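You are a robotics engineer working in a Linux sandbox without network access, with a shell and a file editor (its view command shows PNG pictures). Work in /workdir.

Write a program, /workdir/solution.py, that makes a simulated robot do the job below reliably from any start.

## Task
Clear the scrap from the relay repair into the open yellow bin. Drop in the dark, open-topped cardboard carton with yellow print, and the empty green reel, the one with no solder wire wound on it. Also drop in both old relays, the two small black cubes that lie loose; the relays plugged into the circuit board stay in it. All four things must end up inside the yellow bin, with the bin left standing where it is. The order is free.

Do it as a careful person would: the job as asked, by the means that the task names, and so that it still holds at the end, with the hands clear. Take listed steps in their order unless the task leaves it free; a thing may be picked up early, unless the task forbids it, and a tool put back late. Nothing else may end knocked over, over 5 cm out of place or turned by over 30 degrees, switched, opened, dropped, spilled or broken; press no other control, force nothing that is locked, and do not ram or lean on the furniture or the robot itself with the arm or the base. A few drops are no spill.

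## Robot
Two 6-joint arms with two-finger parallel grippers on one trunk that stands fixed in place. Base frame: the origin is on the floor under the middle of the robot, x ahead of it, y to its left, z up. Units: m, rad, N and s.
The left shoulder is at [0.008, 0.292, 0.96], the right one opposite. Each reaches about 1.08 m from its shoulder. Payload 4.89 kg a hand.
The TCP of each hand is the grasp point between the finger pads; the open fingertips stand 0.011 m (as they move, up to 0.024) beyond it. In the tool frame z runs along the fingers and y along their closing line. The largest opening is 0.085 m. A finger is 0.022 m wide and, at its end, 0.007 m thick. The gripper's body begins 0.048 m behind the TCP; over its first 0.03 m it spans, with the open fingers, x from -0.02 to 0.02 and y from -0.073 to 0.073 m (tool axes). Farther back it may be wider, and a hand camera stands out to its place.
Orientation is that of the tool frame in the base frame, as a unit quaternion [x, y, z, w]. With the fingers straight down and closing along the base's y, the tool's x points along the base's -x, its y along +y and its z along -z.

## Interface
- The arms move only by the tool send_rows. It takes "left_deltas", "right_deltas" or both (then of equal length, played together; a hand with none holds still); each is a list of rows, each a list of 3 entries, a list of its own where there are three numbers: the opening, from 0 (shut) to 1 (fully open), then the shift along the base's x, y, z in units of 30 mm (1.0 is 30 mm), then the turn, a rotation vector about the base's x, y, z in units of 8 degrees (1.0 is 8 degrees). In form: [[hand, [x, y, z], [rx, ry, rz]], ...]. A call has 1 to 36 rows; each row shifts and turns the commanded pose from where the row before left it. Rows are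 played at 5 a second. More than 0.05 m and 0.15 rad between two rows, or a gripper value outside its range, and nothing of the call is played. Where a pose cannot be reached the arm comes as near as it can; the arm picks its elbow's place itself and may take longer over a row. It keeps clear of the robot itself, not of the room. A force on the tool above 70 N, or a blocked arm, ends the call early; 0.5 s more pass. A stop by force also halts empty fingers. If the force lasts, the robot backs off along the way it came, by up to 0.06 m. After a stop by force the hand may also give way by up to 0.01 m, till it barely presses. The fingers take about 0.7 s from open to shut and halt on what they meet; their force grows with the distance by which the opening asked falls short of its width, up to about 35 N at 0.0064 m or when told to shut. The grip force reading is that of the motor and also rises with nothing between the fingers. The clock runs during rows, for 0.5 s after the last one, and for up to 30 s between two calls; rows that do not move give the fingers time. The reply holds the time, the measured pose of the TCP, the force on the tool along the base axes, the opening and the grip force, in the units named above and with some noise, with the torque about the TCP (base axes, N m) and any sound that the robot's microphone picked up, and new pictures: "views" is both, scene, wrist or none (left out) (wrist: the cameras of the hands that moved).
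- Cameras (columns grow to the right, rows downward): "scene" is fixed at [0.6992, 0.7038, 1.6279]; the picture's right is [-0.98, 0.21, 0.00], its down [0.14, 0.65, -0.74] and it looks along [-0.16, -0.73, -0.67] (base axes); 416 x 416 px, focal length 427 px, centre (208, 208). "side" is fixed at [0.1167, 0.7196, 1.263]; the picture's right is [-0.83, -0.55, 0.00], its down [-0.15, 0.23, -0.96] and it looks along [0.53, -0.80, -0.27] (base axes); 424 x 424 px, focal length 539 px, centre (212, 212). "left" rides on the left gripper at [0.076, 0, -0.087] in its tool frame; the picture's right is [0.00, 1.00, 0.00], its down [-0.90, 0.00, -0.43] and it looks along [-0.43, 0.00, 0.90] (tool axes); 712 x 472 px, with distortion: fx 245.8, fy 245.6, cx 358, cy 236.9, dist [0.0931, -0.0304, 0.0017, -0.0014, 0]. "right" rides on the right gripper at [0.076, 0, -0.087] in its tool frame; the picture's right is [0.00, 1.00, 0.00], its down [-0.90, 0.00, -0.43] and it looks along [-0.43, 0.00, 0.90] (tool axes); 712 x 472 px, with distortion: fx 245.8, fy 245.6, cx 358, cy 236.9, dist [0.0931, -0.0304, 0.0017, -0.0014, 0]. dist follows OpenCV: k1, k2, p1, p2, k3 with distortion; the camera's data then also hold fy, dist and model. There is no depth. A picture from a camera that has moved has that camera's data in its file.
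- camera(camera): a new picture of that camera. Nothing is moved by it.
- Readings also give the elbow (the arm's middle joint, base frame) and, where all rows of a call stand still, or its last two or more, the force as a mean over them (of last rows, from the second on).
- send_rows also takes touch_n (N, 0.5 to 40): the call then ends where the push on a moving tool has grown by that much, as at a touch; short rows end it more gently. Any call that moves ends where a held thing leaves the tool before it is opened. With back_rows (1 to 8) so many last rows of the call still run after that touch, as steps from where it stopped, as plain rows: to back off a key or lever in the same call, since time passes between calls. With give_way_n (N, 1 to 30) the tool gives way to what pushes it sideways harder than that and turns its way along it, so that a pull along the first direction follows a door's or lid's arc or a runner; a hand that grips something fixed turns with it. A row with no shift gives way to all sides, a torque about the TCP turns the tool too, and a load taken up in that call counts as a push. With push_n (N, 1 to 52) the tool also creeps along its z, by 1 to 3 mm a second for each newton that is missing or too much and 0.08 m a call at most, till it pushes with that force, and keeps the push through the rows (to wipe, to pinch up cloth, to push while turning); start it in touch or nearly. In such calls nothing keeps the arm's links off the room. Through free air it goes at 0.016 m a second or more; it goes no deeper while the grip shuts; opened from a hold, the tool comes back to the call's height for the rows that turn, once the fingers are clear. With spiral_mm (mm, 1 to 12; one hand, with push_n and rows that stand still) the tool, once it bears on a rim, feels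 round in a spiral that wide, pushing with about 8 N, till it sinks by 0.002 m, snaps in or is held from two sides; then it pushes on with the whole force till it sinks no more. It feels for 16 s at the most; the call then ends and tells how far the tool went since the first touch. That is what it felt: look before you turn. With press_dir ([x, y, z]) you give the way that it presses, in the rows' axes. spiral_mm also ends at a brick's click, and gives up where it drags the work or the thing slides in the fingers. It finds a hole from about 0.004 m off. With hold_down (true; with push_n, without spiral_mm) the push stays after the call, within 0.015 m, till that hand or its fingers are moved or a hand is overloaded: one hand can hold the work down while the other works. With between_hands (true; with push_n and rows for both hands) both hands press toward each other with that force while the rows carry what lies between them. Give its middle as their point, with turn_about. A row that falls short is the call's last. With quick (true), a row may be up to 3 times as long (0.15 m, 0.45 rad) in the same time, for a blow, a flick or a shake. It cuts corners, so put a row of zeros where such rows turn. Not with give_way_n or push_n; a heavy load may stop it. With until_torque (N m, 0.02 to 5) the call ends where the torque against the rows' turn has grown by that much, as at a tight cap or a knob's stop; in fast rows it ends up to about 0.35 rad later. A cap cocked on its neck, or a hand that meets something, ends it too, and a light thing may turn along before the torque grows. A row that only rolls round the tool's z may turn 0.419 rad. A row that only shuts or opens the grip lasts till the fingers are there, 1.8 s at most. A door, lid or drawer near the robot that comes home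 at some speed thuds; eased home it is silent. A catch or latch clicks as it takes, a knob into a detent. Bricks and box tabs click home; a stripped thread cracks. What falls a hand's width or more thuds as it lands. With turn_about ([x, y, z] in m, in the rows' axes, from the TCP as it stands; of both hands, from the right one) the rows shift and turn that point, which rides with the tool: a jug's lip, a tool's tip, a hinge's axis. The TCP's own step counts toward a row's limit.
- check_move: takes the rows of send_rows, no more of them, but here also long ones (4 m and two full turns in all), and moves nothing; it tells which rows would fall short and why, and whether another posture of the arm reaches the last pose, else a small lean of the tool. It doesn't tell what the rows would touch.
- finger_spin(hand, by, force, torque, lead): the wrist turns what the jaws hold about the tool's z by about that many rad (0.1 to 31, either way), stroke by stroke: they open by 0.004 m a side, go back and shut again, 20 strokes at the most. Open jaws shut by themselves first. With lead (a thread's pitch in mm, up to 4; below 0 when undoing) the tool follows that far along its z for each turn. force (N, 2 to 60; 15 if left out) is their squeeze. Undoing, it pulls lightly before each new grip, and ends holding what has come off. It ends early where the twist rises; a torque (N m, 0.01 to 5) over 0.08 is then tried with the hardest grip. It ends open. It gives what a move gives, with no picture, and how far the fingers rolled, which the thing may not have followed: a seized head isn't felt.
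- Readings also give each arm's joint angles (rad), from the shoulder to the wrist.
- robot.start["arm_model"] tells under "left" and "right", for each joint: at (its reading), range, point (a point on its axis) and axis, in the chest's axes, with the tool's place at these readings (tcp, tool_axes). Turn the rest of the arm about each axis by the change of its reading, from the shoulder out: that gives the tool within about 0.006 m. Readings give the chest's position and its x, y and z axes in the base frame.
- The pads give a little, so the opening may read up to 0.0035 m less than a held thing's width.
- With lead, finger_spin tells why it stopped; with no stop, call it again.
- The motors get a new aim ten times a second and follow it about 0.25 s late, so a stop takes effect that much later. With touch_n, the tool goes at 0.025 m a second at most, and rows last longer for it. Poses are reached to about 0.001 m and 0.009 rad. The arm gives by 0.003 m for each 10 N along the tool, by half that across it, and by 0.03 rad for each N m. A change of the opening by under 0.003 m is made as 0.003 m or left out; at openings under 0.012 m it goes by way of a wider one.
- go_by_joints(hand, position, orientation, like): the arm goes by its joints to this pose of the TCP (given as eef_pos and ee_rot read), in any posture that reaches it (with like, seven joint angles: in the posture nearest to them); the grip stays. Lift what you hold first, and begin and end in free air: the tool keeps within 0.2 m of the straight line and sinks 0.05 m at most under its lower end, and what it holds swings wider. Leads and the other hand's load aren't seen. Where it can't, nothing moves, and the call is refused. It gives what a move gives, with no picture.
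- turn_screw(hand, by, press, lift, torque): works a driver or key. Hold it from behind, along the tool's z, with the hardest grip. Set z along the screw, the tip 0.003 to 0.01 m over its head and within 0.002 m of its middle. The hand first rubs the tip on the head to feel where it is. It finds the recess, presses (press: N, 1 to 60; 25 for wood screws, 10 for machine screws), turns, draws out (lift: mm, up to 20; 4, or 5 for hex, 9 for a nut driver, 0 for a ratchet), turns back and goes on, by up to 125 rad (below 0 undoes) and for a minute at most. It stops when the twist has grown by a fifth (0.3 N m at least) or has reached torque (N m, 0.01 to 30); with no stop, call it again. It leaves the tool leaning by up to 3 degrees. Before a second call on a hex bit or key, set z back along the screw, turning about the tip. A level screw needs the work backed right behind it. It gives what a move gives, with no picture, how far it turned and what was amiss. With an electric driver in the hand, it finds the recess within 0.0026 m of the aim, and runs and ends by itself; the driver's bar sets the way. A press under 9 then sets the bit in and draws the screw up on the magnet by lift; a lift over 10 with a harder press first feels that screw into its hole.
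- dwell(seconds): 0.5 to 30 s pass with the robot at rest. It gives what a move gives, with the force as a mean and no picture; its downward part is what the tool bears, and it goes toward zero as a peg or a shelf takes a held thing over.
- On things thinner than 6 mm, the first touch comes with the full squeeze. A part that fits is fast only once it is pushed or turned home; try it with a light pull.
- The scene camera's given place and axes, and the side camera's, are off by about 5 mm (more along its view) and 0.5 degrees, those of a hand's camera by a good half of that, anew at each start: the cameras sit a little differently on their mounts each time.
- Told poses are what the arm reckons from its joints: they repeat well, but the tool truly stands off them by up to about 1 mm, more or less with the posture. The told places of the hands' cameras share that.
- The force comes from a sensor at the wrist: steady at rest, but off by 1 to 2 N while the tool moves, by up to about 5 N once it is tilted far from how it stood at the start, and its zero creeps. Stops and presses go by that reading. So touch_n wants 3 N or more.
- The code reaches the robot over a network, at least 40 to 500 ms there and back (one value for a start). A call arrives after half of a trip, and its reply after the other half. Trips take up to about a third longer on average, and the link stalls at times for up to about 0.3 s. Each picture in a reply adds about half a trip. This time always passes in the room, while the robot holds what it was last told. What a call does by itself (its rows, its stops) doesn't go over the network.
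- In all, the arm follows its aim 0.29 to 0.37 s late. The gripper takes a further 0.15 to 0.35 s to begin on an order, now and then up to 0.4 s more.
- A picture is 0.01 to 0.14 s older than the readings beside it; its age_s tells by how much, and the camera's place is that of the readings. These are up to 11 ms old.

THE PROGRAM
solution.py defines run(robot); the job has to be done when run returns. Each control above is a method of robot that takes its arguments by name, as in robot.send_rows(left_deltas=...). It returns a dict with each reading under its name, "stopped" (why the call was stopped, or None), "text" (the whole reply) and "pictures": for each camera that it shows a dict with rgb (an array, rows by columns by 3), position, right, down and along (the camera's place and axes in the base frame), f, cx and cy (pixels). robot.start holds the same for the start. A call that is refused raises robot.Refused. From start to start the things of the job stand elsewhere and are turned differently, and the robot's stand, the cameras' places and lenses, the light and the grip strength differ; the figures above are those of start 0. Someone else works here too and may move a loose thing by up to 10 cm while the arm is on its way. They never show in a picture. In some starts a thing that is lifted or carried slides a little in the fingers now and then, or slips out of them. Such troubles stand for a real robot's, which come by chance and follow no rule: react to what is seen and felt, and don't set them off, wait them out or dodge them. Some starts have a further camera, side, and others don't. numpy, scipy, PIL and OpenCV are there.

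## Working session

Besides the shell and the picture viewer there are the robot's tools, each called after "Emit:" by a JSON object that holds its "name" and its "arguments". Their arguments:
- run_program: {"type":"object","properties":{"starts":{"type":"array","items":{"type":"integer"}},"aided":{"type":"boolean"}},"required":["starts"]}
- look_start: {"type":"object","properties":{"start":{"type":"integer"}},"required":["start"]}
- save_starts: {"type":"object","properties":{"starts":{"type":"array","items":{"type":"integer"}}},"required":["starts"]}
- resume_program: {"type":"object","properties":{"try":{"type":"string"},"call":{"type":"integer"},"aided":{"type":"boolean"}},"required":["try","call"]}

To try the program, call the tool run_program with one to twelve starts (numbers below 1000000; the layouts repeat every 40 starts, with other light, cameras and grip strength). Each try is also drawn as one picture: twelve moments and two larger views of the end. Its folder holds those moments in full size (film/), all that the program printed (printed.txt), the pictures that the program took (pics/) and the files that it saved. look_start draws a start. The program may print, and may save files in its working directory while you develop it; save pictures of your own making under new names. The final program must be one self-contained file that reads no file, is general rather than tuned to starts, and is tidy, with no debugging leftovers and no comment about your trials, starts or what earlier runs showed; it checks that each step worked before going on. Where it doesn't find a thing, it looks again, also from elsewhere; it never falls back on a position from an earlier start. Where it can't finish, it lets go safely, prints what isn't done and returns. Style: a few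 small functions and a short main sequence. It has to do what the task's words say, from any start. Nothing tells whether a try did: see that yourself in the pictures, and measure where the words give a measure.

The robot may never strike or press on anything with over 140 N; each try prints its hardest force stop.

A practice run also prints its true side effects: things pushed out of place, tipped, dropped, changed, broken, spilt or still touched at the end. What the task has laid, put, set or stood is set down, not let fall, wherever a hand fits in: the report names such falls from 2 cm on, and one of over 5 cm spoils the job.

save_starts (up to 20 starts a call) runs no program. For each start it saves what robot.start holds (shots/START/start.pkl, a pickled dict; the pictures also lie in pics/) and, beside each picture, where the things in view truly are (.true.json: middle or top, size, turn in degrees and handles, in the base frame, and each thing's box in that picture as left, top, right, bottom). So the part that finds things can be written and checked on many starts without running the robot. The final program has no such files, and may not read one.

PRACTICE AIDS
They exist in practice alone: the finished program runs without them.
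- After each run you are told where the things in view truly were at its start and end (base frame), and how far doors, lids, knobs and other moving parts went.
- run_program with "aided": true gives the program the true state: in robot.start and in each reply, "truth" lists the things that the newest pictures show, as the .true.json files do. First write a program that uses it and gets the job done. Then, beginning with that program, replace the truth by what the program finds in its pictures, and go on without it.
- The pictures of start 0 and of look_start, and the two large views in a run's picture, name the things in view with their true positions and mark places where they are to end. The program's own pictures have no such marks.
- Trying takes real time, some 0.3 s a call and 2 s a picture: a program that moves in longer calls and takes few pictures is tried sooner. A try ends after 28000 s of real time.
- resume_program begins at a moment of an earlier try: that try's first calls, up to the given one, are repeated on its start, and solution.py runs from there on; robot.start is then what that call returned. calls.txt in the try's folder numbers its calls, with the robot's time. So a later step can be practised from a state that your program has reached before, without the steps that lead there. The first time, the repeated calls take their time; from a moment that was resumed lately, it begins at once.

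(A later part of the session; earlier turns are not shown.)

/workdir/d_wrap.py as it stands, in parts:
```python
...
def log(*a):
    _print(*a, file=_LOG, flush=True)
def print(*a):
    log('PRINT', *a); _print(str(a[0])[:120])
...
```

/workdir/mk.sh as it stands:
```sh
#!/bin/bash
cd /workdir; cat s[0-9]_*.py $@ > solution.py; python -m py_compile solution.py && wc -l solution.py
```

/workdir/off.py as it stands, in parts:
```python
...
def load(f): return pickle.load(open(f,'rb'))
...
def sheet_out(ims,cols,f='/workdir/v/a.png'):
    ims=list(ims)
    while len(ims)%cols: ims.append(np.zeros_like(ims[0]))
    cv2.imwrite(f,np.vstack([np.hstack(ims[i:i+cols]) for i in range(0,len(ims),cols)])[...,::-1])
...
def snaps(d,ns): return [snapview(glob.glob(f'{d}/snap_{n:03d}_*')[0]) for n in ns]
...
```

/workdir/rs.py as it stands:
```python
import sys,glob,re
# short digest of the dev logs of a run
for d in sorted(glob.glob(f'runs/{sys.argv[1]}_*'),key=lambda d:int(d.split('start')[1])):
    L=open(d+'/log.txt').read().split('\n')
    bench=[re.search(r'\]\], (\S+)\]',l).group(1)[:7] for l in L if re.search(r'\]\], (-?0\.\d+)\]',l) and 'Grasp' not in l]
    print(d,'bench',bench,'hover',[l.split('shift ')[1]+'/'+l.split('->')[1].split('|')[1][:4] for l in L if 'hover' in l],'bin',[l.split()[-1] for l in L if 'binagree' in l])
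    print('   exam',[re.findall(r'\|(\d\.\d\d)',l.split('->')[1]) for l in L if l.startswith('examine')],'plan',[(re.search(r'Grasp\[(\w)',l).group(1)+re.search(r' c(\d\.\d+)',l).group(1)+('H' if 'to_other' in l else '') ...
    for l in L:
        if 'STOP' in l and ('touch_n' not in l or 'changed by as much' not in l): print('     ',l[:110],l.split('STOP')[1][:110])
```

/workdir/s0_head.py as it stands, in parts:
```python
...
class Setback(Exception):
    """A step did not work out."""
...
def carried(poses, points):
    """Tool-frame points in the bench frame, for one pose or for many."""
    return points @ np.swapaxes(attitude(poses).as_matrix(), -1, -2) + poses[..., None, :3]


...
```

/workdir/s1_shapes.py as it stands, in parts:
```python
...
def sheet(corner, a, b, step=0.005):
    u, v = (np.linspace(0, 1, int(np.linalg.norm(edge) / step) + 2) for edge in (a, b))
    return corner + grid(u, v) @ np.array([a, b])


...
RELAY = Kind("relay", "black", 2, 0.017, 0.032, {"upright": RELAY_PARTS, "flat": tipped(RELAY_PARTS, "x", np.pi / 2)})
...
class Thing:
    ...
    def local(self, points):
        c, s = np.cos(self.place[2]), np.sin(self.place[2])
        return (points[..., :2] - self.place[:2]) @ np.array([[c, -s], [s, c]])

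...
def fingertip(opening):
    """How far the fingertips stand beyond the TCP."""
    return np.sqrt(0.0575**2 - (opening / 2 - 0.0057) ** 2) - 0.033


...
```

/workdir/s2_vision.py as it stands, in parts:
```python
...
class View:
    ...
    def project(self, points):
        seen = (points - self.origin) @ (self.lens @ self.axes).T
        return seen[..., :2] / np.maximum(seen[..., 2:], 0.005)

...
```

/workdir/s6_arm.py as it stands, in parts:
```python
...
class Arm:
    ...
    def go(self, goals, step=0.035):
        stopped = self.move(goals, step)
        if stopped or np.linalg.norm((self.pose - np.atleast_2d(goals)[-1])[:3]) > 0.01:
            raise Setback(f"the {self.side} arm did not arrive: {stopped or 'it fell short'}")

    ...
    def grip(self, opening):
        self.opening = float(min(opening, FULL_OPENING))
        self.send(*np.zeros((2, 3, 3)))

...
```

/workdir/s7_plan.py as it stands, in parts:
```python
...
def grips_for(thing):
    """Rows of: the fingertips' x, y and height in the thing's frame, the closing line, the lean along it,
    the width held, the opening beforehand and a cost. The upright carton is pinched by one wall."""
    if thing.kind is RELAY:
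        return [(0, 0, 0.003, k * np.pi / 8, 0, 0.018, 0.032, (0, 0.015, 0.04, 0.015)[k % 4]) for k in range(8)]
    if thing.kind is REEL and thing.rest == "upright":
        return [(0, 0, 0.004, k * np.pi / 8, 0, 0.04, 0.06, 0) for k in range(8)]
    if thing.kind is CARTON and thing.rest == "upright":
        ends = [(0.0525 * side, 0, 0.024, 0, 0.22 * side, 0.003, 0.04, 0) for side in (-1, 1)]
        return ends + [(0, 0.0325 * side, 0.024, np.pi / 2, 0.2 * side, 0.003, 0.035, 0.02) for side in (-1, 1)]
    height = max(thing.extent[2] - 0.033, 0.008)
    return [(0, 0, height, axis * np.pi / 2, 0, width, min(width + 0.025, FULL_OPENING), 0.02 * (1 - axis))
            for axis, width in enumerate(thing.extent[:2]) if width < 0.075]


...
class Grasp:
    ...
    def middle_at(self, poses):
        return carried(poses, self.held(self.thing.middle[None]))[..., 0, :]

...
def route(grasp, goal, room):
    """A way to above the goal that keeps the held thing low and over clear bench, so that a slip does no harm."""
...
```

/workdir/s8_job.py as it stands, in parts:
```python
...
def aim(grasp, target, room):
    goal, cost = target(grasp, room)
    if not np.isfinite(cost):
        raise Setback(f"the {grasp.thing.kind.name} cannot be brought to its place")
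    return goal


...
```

```bash
cd /workdir; python rs.py 011 | cut -c1-230; grep -h setdown runs/011_*/log.txt | awk '{a[$2]=a[$2]" "$4} END{for(k in a) print k, a[k]}'
```

```text
runs/011_start139 bench ['-0.0106'] hover ['0.7/0.89', '1.7/0.88', '1.6/0.92', '25.0/0.44', '3.2/0.89'] bin ['0.9', '0.97', '0.94', '0.96', '0.91', '0.97', '0.83', '0.96']
   exam [['0.89', '0.89'], ['0.84'], ['0.94'], ['0.90'], ['0.91']] plan ['l0.042', 'r0.004', 'l0.000', 'r0.000', 'r0.000']
runs/011_start140 bench ['-0.0115'] hover ['1.0/0.87', '0.7/0.90', '0.0/0.94', '0.0/0.93'] bin ['0.93', '0.96', '0.97', '0.97', '0.93', '0.97', '0.83', '0.97']
   exam [['0.88', '0.88'], ['0.90'], ['0.95'], ['0.93']] plan ['r0.049', 'r0.009', 'l0.000', 'l0.000']
runs/011_start141 bench ['-0.0099'] hover ['1.8/0.88', '1.0/0.89', '0.0/0.00', '0.0/0.91', '0.0/0.92'] bin ['0.89', '0.98', '0.96', '0.96', '0.89', '0.96', '0.84', '0.98']
   exam [['0.88', '0.88'], ['0.87'], ['0.93'], ['0.93'], ['0.91']] plan ['l0.063', 'r0.009', 'r0.000', 'r0.000', 'l0.003']
runs/011_start142 bench ['-0.0106'] hover ['2.4/0.90', '2.4/0.73', '0.0/0.90', '0.0/0.92'] bin ['0.96', '0.99', '0.88', '0.98', '0.8', '0.98', '0.87', '0.99']
   exam [['0.88', '0.88'], ['0.90'], ['0.91'], ['0.92']] plan ['r0.064', 'r0.059', 'r0.000', 'l0.000']
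runs/011_start143 bench ['-0.0098'] hover ['4.7/0.90', '2.6/0.89', '0.0/0.93', '0.0/0.93'] bin ['0.88', '0.97', '0.89', '0.97', '0.93', '0.97', '0.81', '0.97']
   exam [['0.86', '0.86'], ['0.85'], ['0.91'], ['0.92']] plan ['r0.096', 'r0.017', 'l0.000', 'l0.001']
runs/011_start144 bench ['-0.0132'] hover ['0.7/0.85', '1.8/0.88', '0.0/0.00', '1.6/0.94', '5.8/0.89'] bin ['0.92', '0.98', '0.94', '0.98', '0.87', '0.98', '0.82', '0.98']
   exam [['0.89', '0.89'], ['0.90'], ['0.95'], ['0.93'], ['0.89']] plan ['l0.069', 'r0.010', 'l0.001', 'l0.004', 'r0.000']
runs/011_start146 bench ['-0.0110'] hover ['1.7/0.92', '1.0/0.82', '0.0/0.00', '0.0/0.93', '3.2/0.93'] bin ['0.98', '0.98', '0.93', '0.98', '0.91', '0.98', '0.9', '0.98']
   exam [['0.89', '0.89'], ['0.84'], ['0.92'], ['0.93'], ['0.94']] plan ['l0.066', 'l0.047', 'l0.001', 'l0.000', 'l0.017']
runs/011_start147 bench ['-0.0106'] hover ['1.7/0.88', '2.0/0.89', '1.6/0.92', '27.2/0.46', '3.2/0.92'] bin ['0.94', '0.96', '0.96', '0.96', '0.92', '0.97', '0.82', '0.97']
   exam [['0.89', '0.89'], ['0.87'], ['0.90'], ['0.90'], ['0.91']] plan ['r0.049', 'r0.009', 'l0.000', 'r0.002', 'l0.000']
runs/011_start148 bench ['-0.0113'] hover ['0.7/0.90', '2.4/0.86', '0.0/0.92', '22.2/0.29', '3.2/0.88'] bin ['0.9', '0.98', '0.96', '0.98', '0.93', '0.98', '0.82', '0.98']
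   exam [['0.89', '0.89'], ['0.86'], ['0.93'], ['0.93'], ['0.93']] plan ['l0.048', 'r0.011', 'l0.000', 'r0.001', 'r0.000']
runs/011_start149 bench ['-0.0135'] hover ['1.0/0.87', '1.2/0.90', '2.4/0.93', '0.0/0.91'] bin ['0.91', '0.97', '0.94', '0.98', '0.97', '0.83', '0.98']
   exam [['0.88', '0.88'], ['0.87'], ['0.93'], ['0.91']] plan ['l0.073', 'r0.010', 'l0.001', 'l0.000']
        send left 30 {} [ 0.586  0.439  0.067  0.05   0.002 -0.006] w 0.0285 F [0.5, -0.3, -0.3] STOP stopped in row  stopped in row 30 (left hand): the held thing left the tool; the commanded pose is now the measured one
runs/011_start150 bench ['-0.0094'] hover ['1.8/0.88', '1.8/0.88', '0.0/0.93', '3.2/0.90'] bin ['0.98', '0.97', '0.95', '0.97', '0.92', '0.97', '0.84', '0.97']
   exam [['0.88', '0.88'], ['0.88'], ['0.88'], ['0.88']] plan ['l0.059', 'l0.034', 'l0.000', 'l0.000']
runs/011_start151 bench ['-0.0115'] hover ['1.0/0.87', '2.4/0.89', '0.0/0.90', '27.2/0.48', '4.5/0.91'] bin ['0.88', '0.98', '0.93', '0.98', '0.91', '0.98', '0.83', '0.98']
   exam [['0.88', '0.88'], ['0.82'], ['0.92'], ['0.93'], ['0.92']] plan ['r0.050', 'r0.009', 'l0.000', 'l0.006', 'l0.006']
relay  -1 0 0 0 0 1 0 0 0 0 -1 0 0 0 0 0 -1 0 1 0 0 0 -1 0
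carton  22 23 23 23 23 30 13 23 22 30 24 24
reel  0 14 11 13 1 15 14 12 0 1 13
```

Emit:
{"name": "run_program", "arguments": {"starts": [152,153,154,155,156,157,159,162,170,175,160,169]}}

```text
start 152: the program ran to its end; ended at 461 s after 217 calls; force stops 0; side effects: none; picture: runs/012_start152/film.png
truly, at the start (base frame, m): box of wood screws middle [0.524, -0.457, 0.876], turned 122.0 degrees; scrap parts bin middle [0.561, 0.378, 0.9], turned -156.0 degrees; empty reel middle [0.547, -0.108, 0.862], turned 68.0 degrees; old relay middle [0.794, -0.003, 0.861], turned 15.0 degrees; old relay middle [0.816, -0.001, 0.861], turned -135.0 degrees
truly, at the end (base frame, m): box of wood screws middle [0.56, 0.377, 0.893], turned -67.0 degrees; scrap parts bin middle [0.561, 0.378, 0.9], turned -156.0 degrees; empty reel middle [0.536, 0.429, 0.865], turned 130.0 degrees; old relay middle [0.558, 0.461, 0.862], turned 146.0 degrees; old relay middle [0.509, 0.421, 0.862], turned -40.0 degrees
truly, parts that move: test key slides from 0 (shut) to 2 (open) mm: -0 at the start, -0 to -0 on the way, -0 at the end; meter dial turns from 0 (shut) to 120 (open) degrees: 0 at the start, 0 to 0 on the way, 0 at the end; volt dial turns from 0 (shut) to 270 (open) degrees: 0 at the start, 0 to 0 on the way, 0 at the end; black tweezers leg turns from 0 (shut) to 2 (open) degrees: -0 at the start, -0 to -0 on the way, -0 at the end; station power key slides from 0 (shut) to 2 (open) mm: -0 at the start, -0 to -0 on the way, -0 at the end; heat dial turns from 0 (shut) to 270 (open) degrees: 108 at the start, 108 to 108 on the way, 108 at the end; cover flap turns from 0 (shut) to 110 (open) degrees: -0 at the start, -0 to -0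 on the way, -0 at the end; key ring turns from -70 (shut) to 70 (open) degrees: -0 at the start, -0 to -0 on the way, -0 at the end
Setback: the right arm did not arrive: stopped in row 14 (right hand): the held thing left the tool; the commanded pose 
Setback: the carton no longer lies where it was seen.
Setback: the left arm did not arrive: stopped in row 18 (left hand): the held thing left the tool; the commanded pose is
All four things are in the bin.

start 153: the program ran to its end; ended at 450 s after 207 calls; force stops 0; side effects: none; picture: runs/012_start153/film.png
truly, at the start (base frame, m): box of wood screws middle [0.735, -0.042, 0.876], turned -88.0 degrees; scrap parts bin middle [0.673, 0.35, 0.9], turned -76.0 degrees; empty reel middle [0.531, -0.165, 0.862], turned -87.0 degrees; old relay middle [0.844, 0.047, 0.861], turned 15.0 degrees; old relay middle [0.866, 0.049, 0.861], turned -135.0 degrees; new relay middle [0.836, 0.147, 0.863], turned -96.0 degrees; red test clip middle [0.812, -0.178, 0.858], turned -90.0 degrees; new relay middle [0.856, 0.145, 0.863], turned -96.0 degrees; control board middle [0.865, 0.169, 0.869], turned -96.0 degrees; lacquer brush middle [0.898, 0.328, 0.854], turned 2.0 degrees; flux brush middle [0.898, 0.348, 0.854], turned 2.0 degrees
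truly, at the end (base frame, m): box of wood screws middle [0.681, 0.355, 0.894], turned -165.0 degrees; scrap parts bin middle [0.673, 0.35, 0.9], turned -77.0 degrees; empty reel middle [0.629, 0.338, 0.865], turned 58.0 degrees; old relay middle [0.599, 0.355, 0.862], turned 70.0 degrees; old relay middle [0.623, 0.308, 0.862], turned -73.0 degrees
truly, parts that move: test key slides from 0 (shut) to 2 (open) mm: -0 at the start, -0 to -0 on the way, -0 at the end; meter dial turns from 0 (shut) to 120 (open) degrees: 0 at the start, 0 to 0 on the way, 0 at the end; black tweezers leg turns from 0 (shut) to 2 (open) degrees: -0 at the start, -0 to -0 on the way, -0 at the end; cover flap turns from 0 (shut) to 110 (open) degrees: -0 at the start, -0 to -0 on the way, -0 at the end; key ring turns from -70 (shut) to 70 (open) degrees: -0 at the start, -0 to -0 on the way, -0 at the end
Setback: the fingers did not close on the reel.
Setback: the left arm did not arrive: stopped in row 32 (left hand): the held thing left the tool; the commanded pose is
All four things are in the bin.

start 154: the program ran to its end; ended at 384 s after 155 calls; force stops 0; side effects: none; picture: runs/012_start154/film.png
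truly, at the start (base frame, m): box of wood screws middle [0.706, -0.241, 0.876], turned 11.0 degrees; scrap parts bin middle [0.699, 0.199, 0.9], turned -4.0 degrees; empty reel middle [0.604, -0.261, 0.862], turned -119.0 degrees; old relay middle [0.894, -0.054, 0.861], turned 15.0 degrees; old relay middle [0.916, -0.052, 0.861], turned -135.0 degrees
truly, at the end (base frame, m): box of wood screws middle [0.7, 0.203, 0.891], turned 84.0 degrees; scrap parts bin middle [0.699, 0.199, 0.9], turned -4.0 degrees; empty reel middle [0.693, 0.13, 0.865], turned -112.0 degrees; old relay middle [0.734, 0.136, 0.862], turned -13.0 degrees; old relay middle [0.665, 0.152, 0.862], turned -125.0 degrees
truly, parts that move: test key slides from 0 (shut) to 2 (open) mm: -0 at the start, -0 to -0 on the way, -0 at the end; cover flap turns from 0 (shut) to 110 (open) degrees: -0 at the start, -0 to -0 on the way, -0 at the end; black tweezers leg turns from 0 (shut) to 2 (open) degrees: -0 at the start, -0 to -0 on the way, -0 at the end; key ring turns from -70 (shut) to 70 (open) degrees: -0 at the start, -0 to -0 on the way, -0 at the end
All four things are in the bin.

start 155: the program ran to its end; ended at 467 s after 187 calls; force stops 0; side effects: none; picture: runs/012_start155/film.png
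truly, at the start (base frame, m): box of wood screws middle [0.641, -0.291, 0.876], turned -105.0 degrees; scrap parts bin middle [0.687, 0.143, 0.9], turned 98.0 degrees; empty reel middle [0.719, 0.03, 0.862], turned -41.0 degrees; old relay middle [0.894, -0.004, 0.861], turned 15.0 degrees; old relay middle [0.916, -0.002, 0.861], turned -135.0 degrees
truly, at the end (base frame, m): box of wood screws middle [0.684, 0.145, 0.894], turned -174.0 degrees; scrap parts bin middle [0.687, 0.143, 0.9], turned 98.0 degrees; empty reel middle [0.734, 0.15, 0.865], turned -63.0 degrees; old relay middle [0.748, 0.121, 0.862], turned 86.0 degrees; old relay middle [0.737, 0.183, 0.862], turned -127.0 degrees
truly, parts that move: test key slides from 0 (shut) to 2 (open) mm: -0 at the start, -0 to -0 on the way, -0 at the end; cover flap turns from 0 (shut) to 110 (open) degrees: -0 at the start, -0 to -0 on the way, -0 at the end; black tweezers leg turns from 0 (shut) to 2 (open) degrees: -0 at the start, -0 to -0 on the way, -0 at the end; key ring turns from -70 (shut) to 70 (open) degrees: -0 at the start, -0 to -0 on the way, -0 at the end
Setback: the right arm did not arrive: stopped in row 5 (right hand): the held thing left the tool; the commanded pose i
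Setback: the right arm did not arrive: stopped in row 11 (right hand): the held thing left the tool; the commanded pose 
All four things are in the bin.

start 156: the program ran to its end; ended at 422 s after 178 calls; force stops 0; side effects: none; picture: runs/012_start156/film.png
truly, at the start (base frame, m): box of wood screws middle [0.632, -0.445, 0.876], turned -129.0 degrees; scrap parts bin middle [0.667, 0.239, 0.9], turned -106.0 degrees; empty reel middle [0.714, -0.19, 0.862], turned 73.0 degrees; old relay middle [0.844, -0.003, 0.861], turned 15.0 degrees; old relay middle [0.866, -0.001, 0.861], turned -135.0 degrees; new relay middle [0.836, 0.097, 0.863], turned -96.0 degrees
truly, at the end (base frame, m): box of wood screws middle [0.667, 0.238, 0.892], turned 167.0 degrees; scrap parts bin middle [0.667, 0.239, 0.9], turned -106.0 degrees; empty reel middle [0.602, 0.25, 0.865], turned 5.0 degrees; old relay middle [0.624, 0.284, 0.862], turned -136.0 degrees; old relay middle [0.588, 0.218, 0.862], turned 18.0 degrees
truly, parts that move: test key slides from 0 (shut) to 2 (open) mm: -0 at the start, -0 to -0 on the way, -0 at the end; meter dial turns from 0 (shut) to 120 (open) degrees: 0 at the start, 0 to 0 on the way, 0 at the end; black tweezers leg turns from 0 (shut) to 2 (open) degrees: -0 at the start, -0 to -0 on the way, -0 at the end; cover flap turns from 0 (shut) to 110 (open) degrees: -0 at the start, -0 to -0 on the way, -0 at the end; key ring turns from -70 (shut) to 70 (open) degrees: -0 at the start, -0 to -0 on the way, -0 at the end; station power key slides from 0 (shut) to 2 (open) mm: -0 at the start, -0 to -0 on the way, -0 at the end; heat dial turns from 0 (shut) to 270 (open) degrees: 108 at the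 start, 108 to 108 on the way, 108 at the end
Setback: the fingers did not close on the reel.
All four things are in the bin.

start 157: the program ran to its end; ended at 393 s after 175 calls; force stops 0; side effects: none; picture: runs/012_start157/film.png
truly, at the start (base frame, m): box of wood screws middle [0.599, -0.185, 0.876], turned 84.0 degrees; scrap parts bin middle [0.661, 0.335, 0.9], turned 94.0 degrees; empty reel middle [0.659, 0.131, 0.862], turned 69.0 degrees; old relay middle [0.894, 0.047, 0.861], turned 15.0 degrees; old relay middle [0.916, 0.049, 0.861], turned -135.0 degrees
truly, at the end (base frame, m): box of wood screws middle [0.657, 0.333, 0.891], turned 7.0 degrees; scrap parts bin middle [0.661, 0.33, 0.9], turned 94.0 degrees; empty reel middle [0.729, 0.342, 0.865], turned 31.0 degrees; old relay middle [0.733, 0.379, 0.862], turned -64.0 degrees; old relay middle [0.728, 0.307, 0.862], turned -86.0 degrees
truly, parts that move: test key slides from 0 (shut) to 2 (open) mm: -0 at the start, -0 to -0 on the way, -0 at the end; cover flap turns from 0 (shut) to 110 (open) degrees: -0 at the start, -0 to -0 on the way, -0 at the end; black tweezers leg turns from 0 (shut) to 2 (open) degrees: -0 at the start, -0 to -0 on the way, -0 at the end; key ring turns from -70 (shut) to 70 (open) degrees: -0 at the start, -0 to -0 on the way, -0 at the end
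Setback: the left arm did not arrive: stopped in row 5 (left hand): the held thing left the tool; the commanded pose is 
All four things are in the bin.

start 159: the program ran to its end; ended at 315 s after 150 calls; force stops 0; side effects: none; picture: runs/012_start159/film.png
truly, at the start (base frame, m): box of wood screws middle [0.656, -0.122, 0.876], turned 19.0 degrees; scrap parts bin middle [0.66, 0.17, 0.9], turned -37.0 degrees; empty reel middle [0.536, 0.01, 0.862], turned -85.0 degrees; old relay middle [0.844, -0.004, 0.861], turned 15.0 degrees; old relay middle [0.866, -0.002, 0.861], turned -135.0 degrees; new relay middle [0.836, 0.097, 0.863], turned -96.0 degrees; red test clip middle [0.812, -0.228, 0.858], turned -90.0 degrees; new relay middle [0.856, 0.095, 0.863], turned -96.0 degrees
truly, at the end (base frame, m): box of wood screws middle [0.661, 0.176, 0.894], turned 52.0 degrees; scrap parts bin middle [0.66, 0.17, 0.9], turned -37.0 degrees; empty reel middle [0.628, 0.132, 0.865], turned -85.0 degrees; old relay middle [0.638, 0.101, 0.862], turned 143.0 degrees; old relay middle [0.599, 0.141, 0.862], turned -67.0 degrees
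truly, parts that move: test key slides from 0 (shut) to 2 (open) mm: -0 at the start, -0 to -0 on the way, -0 at the end; meter dial turns from 0 (shut) to 120 (open) degrees: 0 at the start, 0 to 0 on the way, 0 at the end; key ring turns from -70 (shut) to 70 (open) degrees: -0 at the start, -0 to -0 on the way, -0 at the end; cover flap turns from 0 (shut) to 110 (open) degrees: -0 at the start, -0 to -0 on the way, -0 at the end; black tweezers leg turns from 0 (shut) to 2 (open) degrees: -0 at the start, -0 to -0 on the way, -0 at the end
All four things are in the bin.

start 162: the program ran to its end; ended at 435 s after 195 calls; force stops 0; side effects: none; picture: runs/012_start162/film.png
truly, at the start (base frame, m): box of wood screws middle [0.557, -0.334, 0.876], turned -4.0 degrees; scrap parts bin middle [0.579, 0.319, 0.9], turned -178.0 degrees; empty reel middle [0.571, -0.141, 0.862], turned 0.0 degrees; old relay middle [0.794, -0.003, 0.861], turned 15.0 degrees; old relay middle [0.816, -0.001, 0.861], turned -135.0 degrees
truly, at the end (base frame, m): box of wood screws middle [0.579, 0.31, 0.893], turned -86.0 degrees; scrap parts bin middle [0.579, 0.319, 0.9], turned -178.0 degrees; empty reel middle [0.577, 0.367, 0.865], turned 40.0 degrees; old relay middle [0.609, 0.377, 0.862], turned -38.0 degrees; old relay middle [0.545, 0.381, 0.862], turned -33.0 degrees
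truly, parts that move: test key slides from 0 (shut) to 2 (open) mm: -0 at the start, -0 to -0 on the way, -0 at the end; meter dial turns from 0 (shut) to 120 (open) degrees: 0 at the start, 0 to 0 on the way, 0 at the end; volt dial turns from 0 (shut) to 270 (open) degrees: 0 at the start, 0 to 0 on the way, 0 at the end; black tweezers leg turns from 0 (shut) to 2 (open) degrees: -0 at the start, -0 to -0 on the way, -0 at the end; station power key slides from 0 (shut) to 2 (open) mm: -0 at the start, -0 to -0 on the way, -0 at the end; heat dial turns from 0 (shut) to 270 (open) degrees: 108 at the start, 108 to 108 on the way, 108 at the end; cover flap turns from 0 (shut) to 110 (open) degrees: -0 at the start, -0 to -0 on the way, -0 at the end; key ring turns from -70 (shut) to 70 (open) degrees: -0 at the start, -0 to -0 on the way, -0 at the end
Setback: the fingers met something on their way to the relay.
Setback: the fingers did not close on the carton.
All four things are in the bin.

start 170: the program ran to its end; ended at 414 s after 178 calls; force stops 0; side effects: none; picture: runs/012_start170/film.png
truly, at the start (base frame, m): box of wood screws middle [0.554, -0.324, 0.876], turned 128.0 degrees; scrap parts bin middle [0.67, 0.314, 0.9], turned 32.0 degrees; empty reel middle [0.717, 0.053, 0.862], turned 159.0 degrees; old relay middle [0.844, -0.004, 0.861], turned 15.0 degrees; old relay middle [0.866, -0.002, 0.861], turned -135.0 degrees
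truly, at the end (base frame, m): box of wood screws middle [0.663, 0.319, 0.896], turned 121.0 degrees; scrap parts bin middle [0.67, 0.314, 0.9], turned 32.0 degrees; empty reel middle [0.688, 0.284, 0.865], turned -164.0 degrees; old relay middle [0.682, 0.248, 0.862], turned -168.0 degrees; old relay middle [0.716, 0.282, 0.862], turned 167.0 degrees
truly, parts that move: test key slides from 0 (shut) to 2 (open) mm: -0 at the start, -0 to -0 on the way, -0 at the end; meter dial turns from 0 (shut) to 120 (open) degrees: 0 at the start, 0 to 0 on the way, 0 at the end; black tweezers leg turns from 0 (shut) to 2 (open) degrees: -0 at the start, -0 to -0 on the way, -0 at the end; cover flap turns from 0 (shut) to 110 (open) degrees: -0 at the start, -0 to -0 on the way, -0 at the end; key ring turns from -70 (shut) to 70 (open) degrees: -0 at the start, -0 to -0 on the way, -0 at the end
Setback: the left arm did not arrive: stopped in row 18 (left hand): the held thing left the tool; the commanded pose is
All four things are in the bin.

start 175: the program ran to its end; ended at 430 s after 201 calls; force stops 0; side effects: none; picture: runs/012_start175/film.png
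truly, at the start (base frame, m): box of wood screws middle [0.611, -0.317, 0.876], turned 65.0 degrees; scrap parts bin middle [0.691, 0.225, 0.9], turned 168.0 degrees; empty reel middle [0.682, 0.062, 0.862], turned 19.0 degrees; old relay middle [0.844, -0.003, 0.861], turned 15.0 degrees; old relay middle [0.866, -0.001, 0.861], turned -135.0 degrees; red test clip middle [0.812, -0.228, 0.858], turned -90.0 degrees
truly, at the end (base frame, m): box of wood screws middle [0.69, 0.213, 0.89], turned 78.0 degrees; scrap parts bin middle [0.691, 0.225, 0.9], turned 168.0 degrees; empty reel middle [0.713, 0.289, 0.868], turned -21.0 degrees; old relay middle [0.741, 0.28, 0.862], turned -50.0 degrees; old relay middle [0.674, 0.288, 0.862], turned 132.0 degrees
truly, parts that move: test key slides from 0 (shut) to 2 (open) mm: -0 at the start, -0 to -0 on the way, -0 at the end; meter dial turns from 0 (shut) to 120 (open) degrees: 0 at the start, 0 to 0 on the way, 0 at the end; black tweezers leg turns from 0 (shut) to 2 (open) degrees: -0 at the start, -0 to -0 on the way, -0 at the end; cover flap turns from 0 (shut) to 110 (open) degrees: -0 at the start, -0 to -0 on the way, -0 at the end; key ring turns from -70 (shut) to 70 (open) degrees: -0 at the start, -0 to -0 on the way, -0 at the end; station power key slides from 0 (shut) to 2 (open) mm: -0 at the start, -0 to -0 on the way, -0 at the end; heat dial turns from 0 (shut) to 270 (open) degrees: 108 at the start, 108 to 108 on the way, 108 at the end
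Setback: the left arm did not arrive: stopped in row 6 (left hand): the held thing left the tool; the commanded pose is 
Setback: the reel no longer lies where it was seen.
Setback: the left arm did not arrive: stopped in row 25 (left hand): the held thing left the tool; the commanded pose is
All four things are in the bin.

start 160: the program ran to its end; ended at 471 s after 173 calls; force stops 0; side effects: none; picture: runs/012_start160/film.png
truly, at the start (base frame, m): box of wood screws middle [0.701, -0.47, 0.876], turned 173.0 degrees; scrap parts bin middle [0.625, 0.296, 0.9], turned 122.0 degrees; empty reel middle [0.742, -0.186, 0.862], turned -34.0 degrees; old relay middle [0.844, -0.003, 0.861], turned 15.0 degrees; old relay middle [0.866, -0.001, 0.861], turned -135.0 degrees
truly, at the end (base frame, m): box of wood screws middle [0.614, 0.289, 0.893], turned -149.0 degrees; scrap parts bin middle [0.625, 0.296, 0.9], turned 122.0 degrees; empty reel middle [0.663, 0.318, 0.865], turned -56.0 degrees; old relay middle [0.706, 0.318, 0.862], turned -142.0 degrees; old relay middle [0.656, 0.351, 0.862], turned 58.0 degrees
truly, parts that move: test key slides from 0 (shut) to 2 (open) mm: -0 at the start, -0 to -0 on the way, -0 at the end; meter dial turns from 0 (shut) to 120 (open) degrees: 0 at the start, 0 to 0 on the way, 0 at the end; black tweezers leg turns from 0 (shut) to 2 (open) degrees: -0 at the start, -0 to -0 on the way, -0 at the end; cover flap turns from 0 (shut) to 110 (open) degrees: -0 at the start, -0 to -0 on the way, -0 at the end; key ring turns from -70 (shut) to 70 (open) degrees: -0 at the start, -0 to -0 on the way, -0 at the end; station power key slides from 0 (shut) to 2 (open) mm: -0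 at the start, -0 to -0 on the way, -0 at the end; heat dial turns from 0 (shut) to 270 (open) degrees: 108 at the start, 108 to 108 on the way, 108 at the end
Setback: the fingers met something on their way to the relay.
All four things are in the bin.

start 169: the program ran to its end; ended at 537 s after 232 calls; force stops 0; side effects: none; picture: runs/012_start169/film.png
truly, at the start (base frame, m): box of wood screws middle [0.572, -0.234, 0.876], turned -118.0 degrees; scrap parts bin middle [0.587, 0.444, 0.9], turned 86.0 degrees; empty reel middle [0.494, -0.009, 0.862], turned -123.0 degrees; old relay middle [0.794, 0.046, 0.861], turned 15.0 degrees; old relay middle [0.816, 0.048, 0.861], turned -135.0 degrees
truly, at the end (base frame, m): box of wood screws middle [0.582, 0.441, 0.896], turned 171.0 degrees; scrap parts bin middle [0.587, 0.444, 0.9], turned 86.0 degrees; empty reel middle [0.623, 0.425, 0.865], turned 158.0 degrees; old relay middle [0.665, 0.412, 0.862], turned -88.0 degrees; old relay middle [0.648, 0.468, 0.862], turned 121.0 degrees
truly, parts that move: test key slides from 0 (shut) to 2 (open) mm: -0 at the start, -0 to -0 on the way, -0 at the end; meter dial turns from 0 (shut) to 120 (open) degrees: 0 at the start, 0 to 0 on the way, 0 at the end; volt dial turns from 0 (shut) to 270 (open) degrees: 0 at the start, 0 to 0 on the way, 0 at the end; black tweezers leg turns from 0 (shut) to 2 (open) degrees: -0 at the start, -0 to -0 on the way, -0 at the end; spray button slides from 0 (shut) to 3 (open) mm: -0 at the start, -0 to -0 on the way, -0 at the end; key ring turns from -70 (shut) to 70 (open) degrees: -0 at the start, -0 to -0 on the way, -0 at the end; cover flap turns from 0 (shut) to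 110 (open) degrees: -0 at the start, -0 to -0 on the way, -0 at the end; station power key slides from 0 (shut) to 2 (open) mm: -0 at the start, -0 to -0 on the way, -0 at the end
Setback: the left arm did not arrive: stopped in row 8 (left hand): the held thing left the tool; the commanded pose is 
Setback: the left arm did not arrive: stopped in row 22 (left hand): the held thing left the tool; the commanded pose is
Setback: the left arm did not arrive: stopped in row 5 (left hand): the held thing left the tool; the commanded pose is 
Setback: the left arm did not arrive: stopped in row 28 (left hand): the held thing left the tool; the commanded pose is
All four things are in the bin.
```

```bash
cd /workdir; for s in 160 162 153 156; do echo == $s; grep -n -B5 -A9 -E "Setback: the fingers" runs/012_start$s/log.txt | grep -v -E "candidates|look v|\{\} .* w 0.08" | cut -c1-250; done
```

```text
== 160
22-best_plan [[relay/upright(0.8448,-0.0031,178|0.84), relay/upright(0.8623,-0.0043,158|0.84)], [right, left], , 0.0] -> [Grasp[right relay/upright(0.8623,-0.0043,158|0.84) [ 0.867 -0.011  0.032 -0.385  0.095  0.032] c0.048], into_bin] 4.0s
23-  send right 3 {} [ 0.36  -0.479  0.354 -0.599 -0.003 -0.001] w 0.0319 F [-0.4, -0.3, -0.1]  
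25-  hover [relay/upright(0.8623,-0.0043,158|0.84), relay/upright(0.8448,-0.0031,178|0.84)] -> [relay/upright(0.8630,-0.0020,146|0.90), relay/upright(0.8425,-0.0007,-177|0.90)] shift 2.5
26-  send right 12 {'touch_n': 5} [ 0.868 -0.011  0.045 -0.381  0.094  0.035] w 0.0319 F [-0.4, 0.2, 1.6] STOP stopped in row 12 (right hand): the force on the tool changed by as much as was asked; the commanded pose now lies on the row's line, as fa
27:PRINT Setback: the fingers met something on their way to the relay.
32-examine [relay, [ 0.845 -0.003  3.108], [right, left], ] -> [relay/upright(0.8444,-0.0025,167|0.84), relay/upright(0.8629,-0.0033,151|0.84)] 1.8s
33-best_plan [[relay/upright(0.8444,-0.0025,167|0.84), relay/upright(0.8629,-0.0033,151|0.84)], [right, left], , 0.0] -> [Grasp[left relay/upright(0.8629,-0.0033,151|0.84) [ 0.865 -0.01   0.033 -0.513  0.17   0.012] c0.051], into_bin] 3.6s
34-  send left 3 {} [0.358 0.479 0.34  0.599 0.    0.   ] w 0.0319 F [-0.8, 0.7, -0.7]  
36-  hover [relay/upright(0.8629,-0.0033,151|0.84), relay/upright(0.8444,-0.0025,167|0.84)] -> [relay/upright(0.8622,-0.0044,139|0.88), relay/upright(0.8427,-0.0025,178|0.88)] shift 1.2
== 162
22-best_plan [[relay/upright(0.7948,-0.0037,177|0.88), relay/upright(0.8126,-0.0041,146|0.88)], [right, left], , 0.0] -> [Grasp[left relay/upright(0.8126,-0.0041,146|0.88) [ 0.818 -0.011  0.03  -0.585  0.     0.   ] c0.057], into_bin] 4.0s
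23-  send left 3 {} [ 0.813 -0.004  0.212 -0.86   0.136 -0.054] w 0.0316 F [-0.6, -1.0, -0.6]  
25-  hover [relay/upright(0.8126,-0.0041,146|0.88), relay/upright(0.7948,-0.0037,177|0.88)] -> [relay/upright(0.8136,-0.0041,146|0.89), relay/upright(0.7948,-0.0030,177|0.89)] shift 1.0
26-  send left 11 {'touch_n': 5} [ 0.818 -0.01   0.038 -0.587 -0.002  0.001] w 0.0319 F [0.1, 0.2, 0.3] STOP stopped in row 11 (left hand): the force on the tool changed by as much as was asked; the commanded pose now lies on the row's line, as far a
27:PRINT Setback: the fingers met something on their way to the relay.
32-examine [relay, [ 0.795 -0.004  3.084], [right, left], ] -> [relay/upright(0.7948,-0.0037,-3|0.87), relay/upright(0.8124,-0.0044,-34|0.87)] 3.3s
33-best_plan [[relay/upright(0.7948,-0.0037,-3|0.87), relay/upright(0.8124,-0.0044,-34|0.87)], [right, left], , 0.0] -> [Grasp[left relay/upright(0.8124,-0.0044,-34|0.87) [ 0.817 -0.011  0.03  -0.6    0.     0.   ] c0.057], into_bin] 4.1s
34-  send left 3 {} [ 0.795 -0.003  0.212 -0.857  0.046 -0.019] w 0.0319 F [-0.6, -0.6, -0.4]  
36-  hover [relay/upright(0.8124,-0.0044,-34|0.87), relay/upright(0.7948,-0.0037,-3|0.87)] -> [relay/upright(0.8134,-0.0038,-39|0.90), relay/upright(0.7948,-0.0031,-3|0.90)] shift 1.2
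--
103-  send left 3 {} [ 0.36   0.479  0.339  0.597 -0.005 -0.004] w 0.04 F [0.4, -0.7, 0.5]  
105-  hover [carton/upright(0.5585,-0.3361,-4|0.91)] -> [carton/upright(0.5585,-0.3361,-4|0.90)] shift 0.0
106-  send left 11 {'touch_n': 5} [ 0.608 -0.336  0.054 -1.631  0.201 -0.211] w 0.04 F [-0.7, -1.6, 0.3]  
107-  send left 3 {} [ 0.607 -0.336  0.054 -1.631  0.201 -0.211] w 0.0 F [-0.6, -1.8, 0.2]  
108:PRINT Setback: the fingers did not close on the carton.
117-examine [carton, [ 0.559 -0.337  0.   ], [right, left], ] -> [carton/upright(0.6389,-0.2907,-2|0.91)] 1.6s
== 153
69-  send left 3 {} [0.361 0.48  0.339 0.601 0.003 0.003] w 0.06 F [0.5, 0.0, -0.5]  
71-  hover [reel/upright(0.5312,-0.1679,-1|0.92)] -> [reel/upright(0.5312,-0.1623,6|0.92)] shift 5.6
72-  send left 11 {'touch_n': 5} [ 0.531 -0.168  0.026 -0.792  0.001  0.002] w 0.06 F [0.6, 0.1, 0.2]  
73-  send left 3 {} [ 0.531 -0.168  0.026 -0.792  0.001  0.002] w 0.0 F [0.2, 0.3, 1.5]  
74:PRINT Setback: the fingers did not close on the reel.
83-examine [reel, [ 0.531 -0.168  0.   ], [right, left], ] -> [reel/upright(0.5806,-0.1232,46|0.93)] 1.4s
== 156
69-  send left 3 {} [ 0.36   0.479  0.34   0.603 -0.008 -0.   ] w 0.0605 F [0.1, -0.3, 0.5]  
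71-  hover [reel/upright(0.7141,-0.1910,-37|0.92)] -> [reel/upright(0.7141,-0.1894,-53|0.93)] shift 1.6
72-  send left 11 {'touch_n': 5} [ 0.714 -0.191  0.027 -0.65   0.048 -0.027] w 0.0605 F [0.1, -0.2, 0.9]  
73-  send left 3 {} [ 0.714 -0.191  0.027 -0.65   0.048 -0.027] w 0.0 F [0.0, -0.2, 0.7]  
74:PRINT Setback: the fingers did not close on the reel.
83-examine [reel, [ 0.715 -0.191  0.   ], [right, left], ] -> [reel/upright(0.7268,-0.1166,47|0.94)] 1.6s
```

```bash
cd /workdir; cat > q.py <<'E'
from off import *
import re,json
for op in (0.032,0.036,0.04):
  out=[]
  for d in sorted(glob.glob('runs/01[012]_*')):
    s=int(d.split('start')[1])%40
    T=[t for t in json.load(open(f'shots/{s}/pics/000_scene.true.json'))['things'] if t['name']=='old relay']
    if len(T)<2: continue
    L=open(d+'/log.txt').read().split('\n')
    l=[x for x in L if x.startswith('best_plan')][0]
    pose=np.array(re.search(r'Grasp\[.*?\[(.*?)\]',l).group(1).split(),float)
    b=0.86+float([re.search(r'\]\], (\S+)\]',l).group(1) for l in L if re.search(r'\]\], (-?0\.\d+)\]',l) and 'Grasp' not in l][0])-0.85
    P=carried(pose,np.vstack([sheet((-0.011,y,fingertip(op)),(0.022,0,0),(0,0,-0.02),0.001) for y in (op/2,-op/2,op/2+0.007,-op/2-0.007)]))
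    P=P[P[:,2]+b<0.02]
    c=[]
    for t in T:
        q=np.abs(Thing(RELAY,'upright',np.r_[t['centre'][:2],np.radians(t['yaw'])]).local(P))-0.0083
        c.append(np.linalg.norm(q.clip(0),axis=1).min()+q.max(1).min().clip(None,0))
    out.append((int(d.split('start')[1]),*np.round(np.array(c)*1000,1)))
  o=np.array(out); print(op,'min',o[:,1:].min(1).round(1).tolist())
print(o[:,0].astype(int).tolist())
E
python q.py
cat > q2.py <<'E'
from off import *
ims=[]
for d,ns in (('runs/012_start160',[10,11,12]),('runs/012_start162',[10,11,12])):
    for v in snaps(d,ns):
        c=v.project(np.array([0.855 if '160' in d else 0.805,-0.003,0.01])).astype(int)
        r=70; im=v.rgb[c[1]-r:c[1]+r,c[0]-r:c[0]+r]; ims.append(cv2.resize(im,(420,420),interpolation=cv2.INTER_CUBIC))
sheet_out(ims,3)
E
python q2.py
```

```text
0.032 min [0.8, 2.1, -1.1, -0.3, 1.1, 6.3, 6.5, 0.2, 1.4, 3.1, 1.5, 1.0, 0.9, 0.9, 3.0, 3.8, 1.1, 3.3, 4.8, 0.1, -0.4, 2.6, 0.2, 1.4, 1.7, 2.9, 4.2, 0.6, 0.1, 6.4, 1.9, -1.7, 0.2, 1.3, -0.7, -1.1]
0.036 min [2.7, 4.1, 0.7, 1.7, 3.0, 8.3, 8.5, 2.1, 3.4, 4.9, 3.4, 2.9, 2.9, 2.9, 4.7, 5.8, 3.0, 4.6, 6.8, 2.0, 1.5, 4.6, 2.1, 3.4, 3.7, 4.9, 5.5, 2.6, 2.1, 8.4, 3.8, -0.1, 2.2, 3.3, 1.2, 1.0]
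0.04 min [4.7, 6.1, 2.6, 3.7, 4.6, 10.3, 10.5, 4.1, 5.4, 6.9, 5.4, 4.9, 4.9, 4.7, 6.0, 7.8, 5.1, 5.9, 8.8, 4.0, 3.5, 6.7, 4.2, 5.4, 5.7, 6.7, 6.8, 4.6, 3.9, 10.4, 5.8, 1.7, 4.2, 5.3, 3.0, 3.0]
[124, 125, 127, 131, 132, 133, 134, 136, 137, 138, 25, 8, 139, 140, 141, 142, 143, 144, 146, 147, 148, 149, 150, 151, 152, 153, 154, 155, 156, 157, 159, 160, 162, 169, 170, 175]
```

View /workdir/v/a.png

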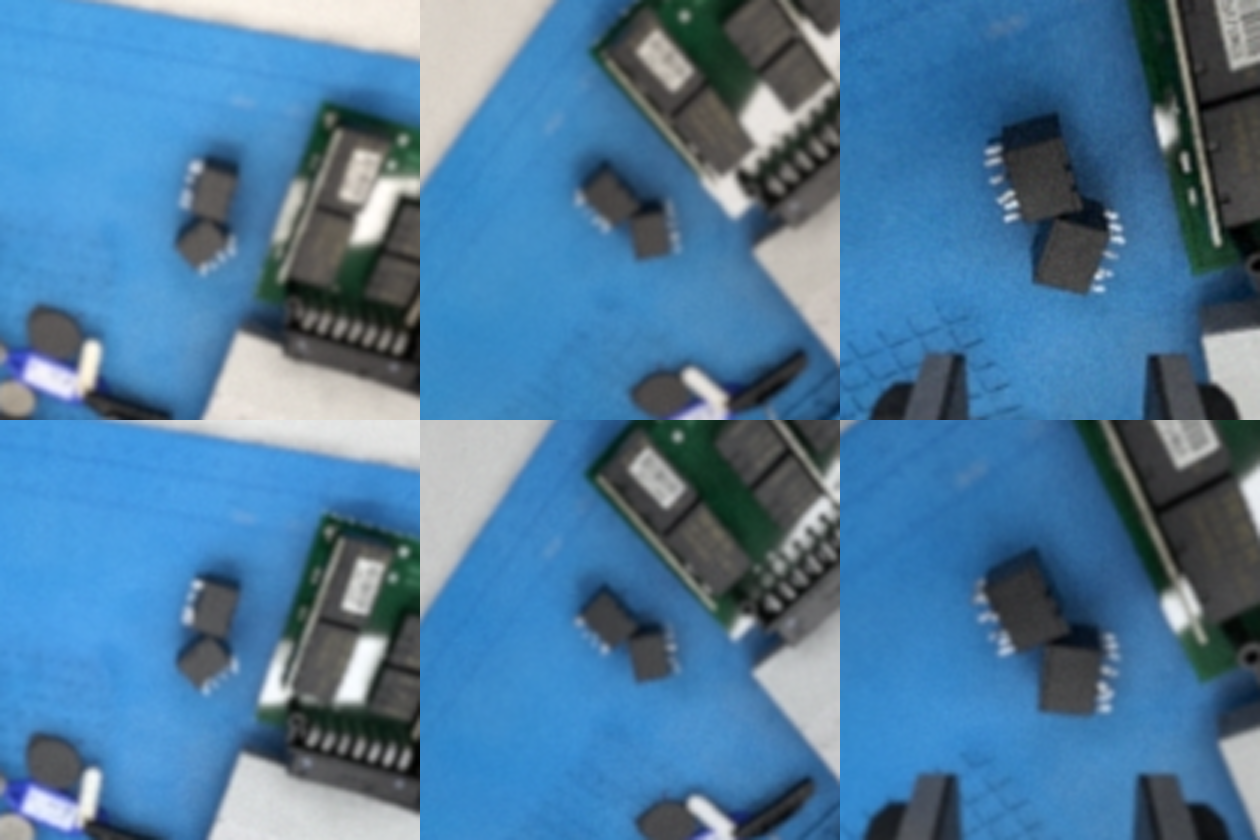

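```bash
cd /workdir; python - <<'E'
s=open('s7_plan.py').read()
s=s.replace('''        return [(0, 0, 0.003, k * np.pi / 8, 0, 0.018, 0.032, (0, 0.015, 0.04, 0.015)[k % 4]) for k in range(8)]
''','''        return [(0, 0, 0.003, k * np.pi / 8, 0, 0.018, opening, cost + (0, 0.015, 0.04, 0.015)[k % 4])
                for k in range(8) for opening, cost in ((0.04, 0), (0.032, 0.03))]
''')
open('s7_plan.py','w').write(s)
E
cat > d_drop.py <<'E'
import os
_START = int(os.getcwd().split('start')[-1]) if 'start' in os.getcwd() else 0
_rng = np.random.default_rng(_START); _done = []
def deliver(grasp, target, room, _f=deliver):
    k = grasp.thing.kind
    if _done.count(k) < 1 and target is into_bin:
        _done.append(k)
        path = route(grasp, aim(grasp, target, room), room)
        d = np.r_[0, np.linalg.norm(np.diff(path[:, :3], axis=0), axis=1).cumsum()]
        n = int(np.searchsorted(d, d[-1] * _rng.uniform(0.35, 0.97)))
        arm = grasp.arm
        arm.go(path[:n + 1], 0.025)
        arm.grip(grasp.release)
        log('INJECT drop', k.name, 'at', grasp.middle_at(arm.pose), 'bin-local', room.bin.local(grasp.middle_at(arm.pose)))
        raise Setback('injected ' + k.name)
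    return _f(grasp, target, room)
E
./mk.sh d_wrap.py d_drop.py; rm -rf runs/00[1235]_*
```

```text
1098 solution.py
```

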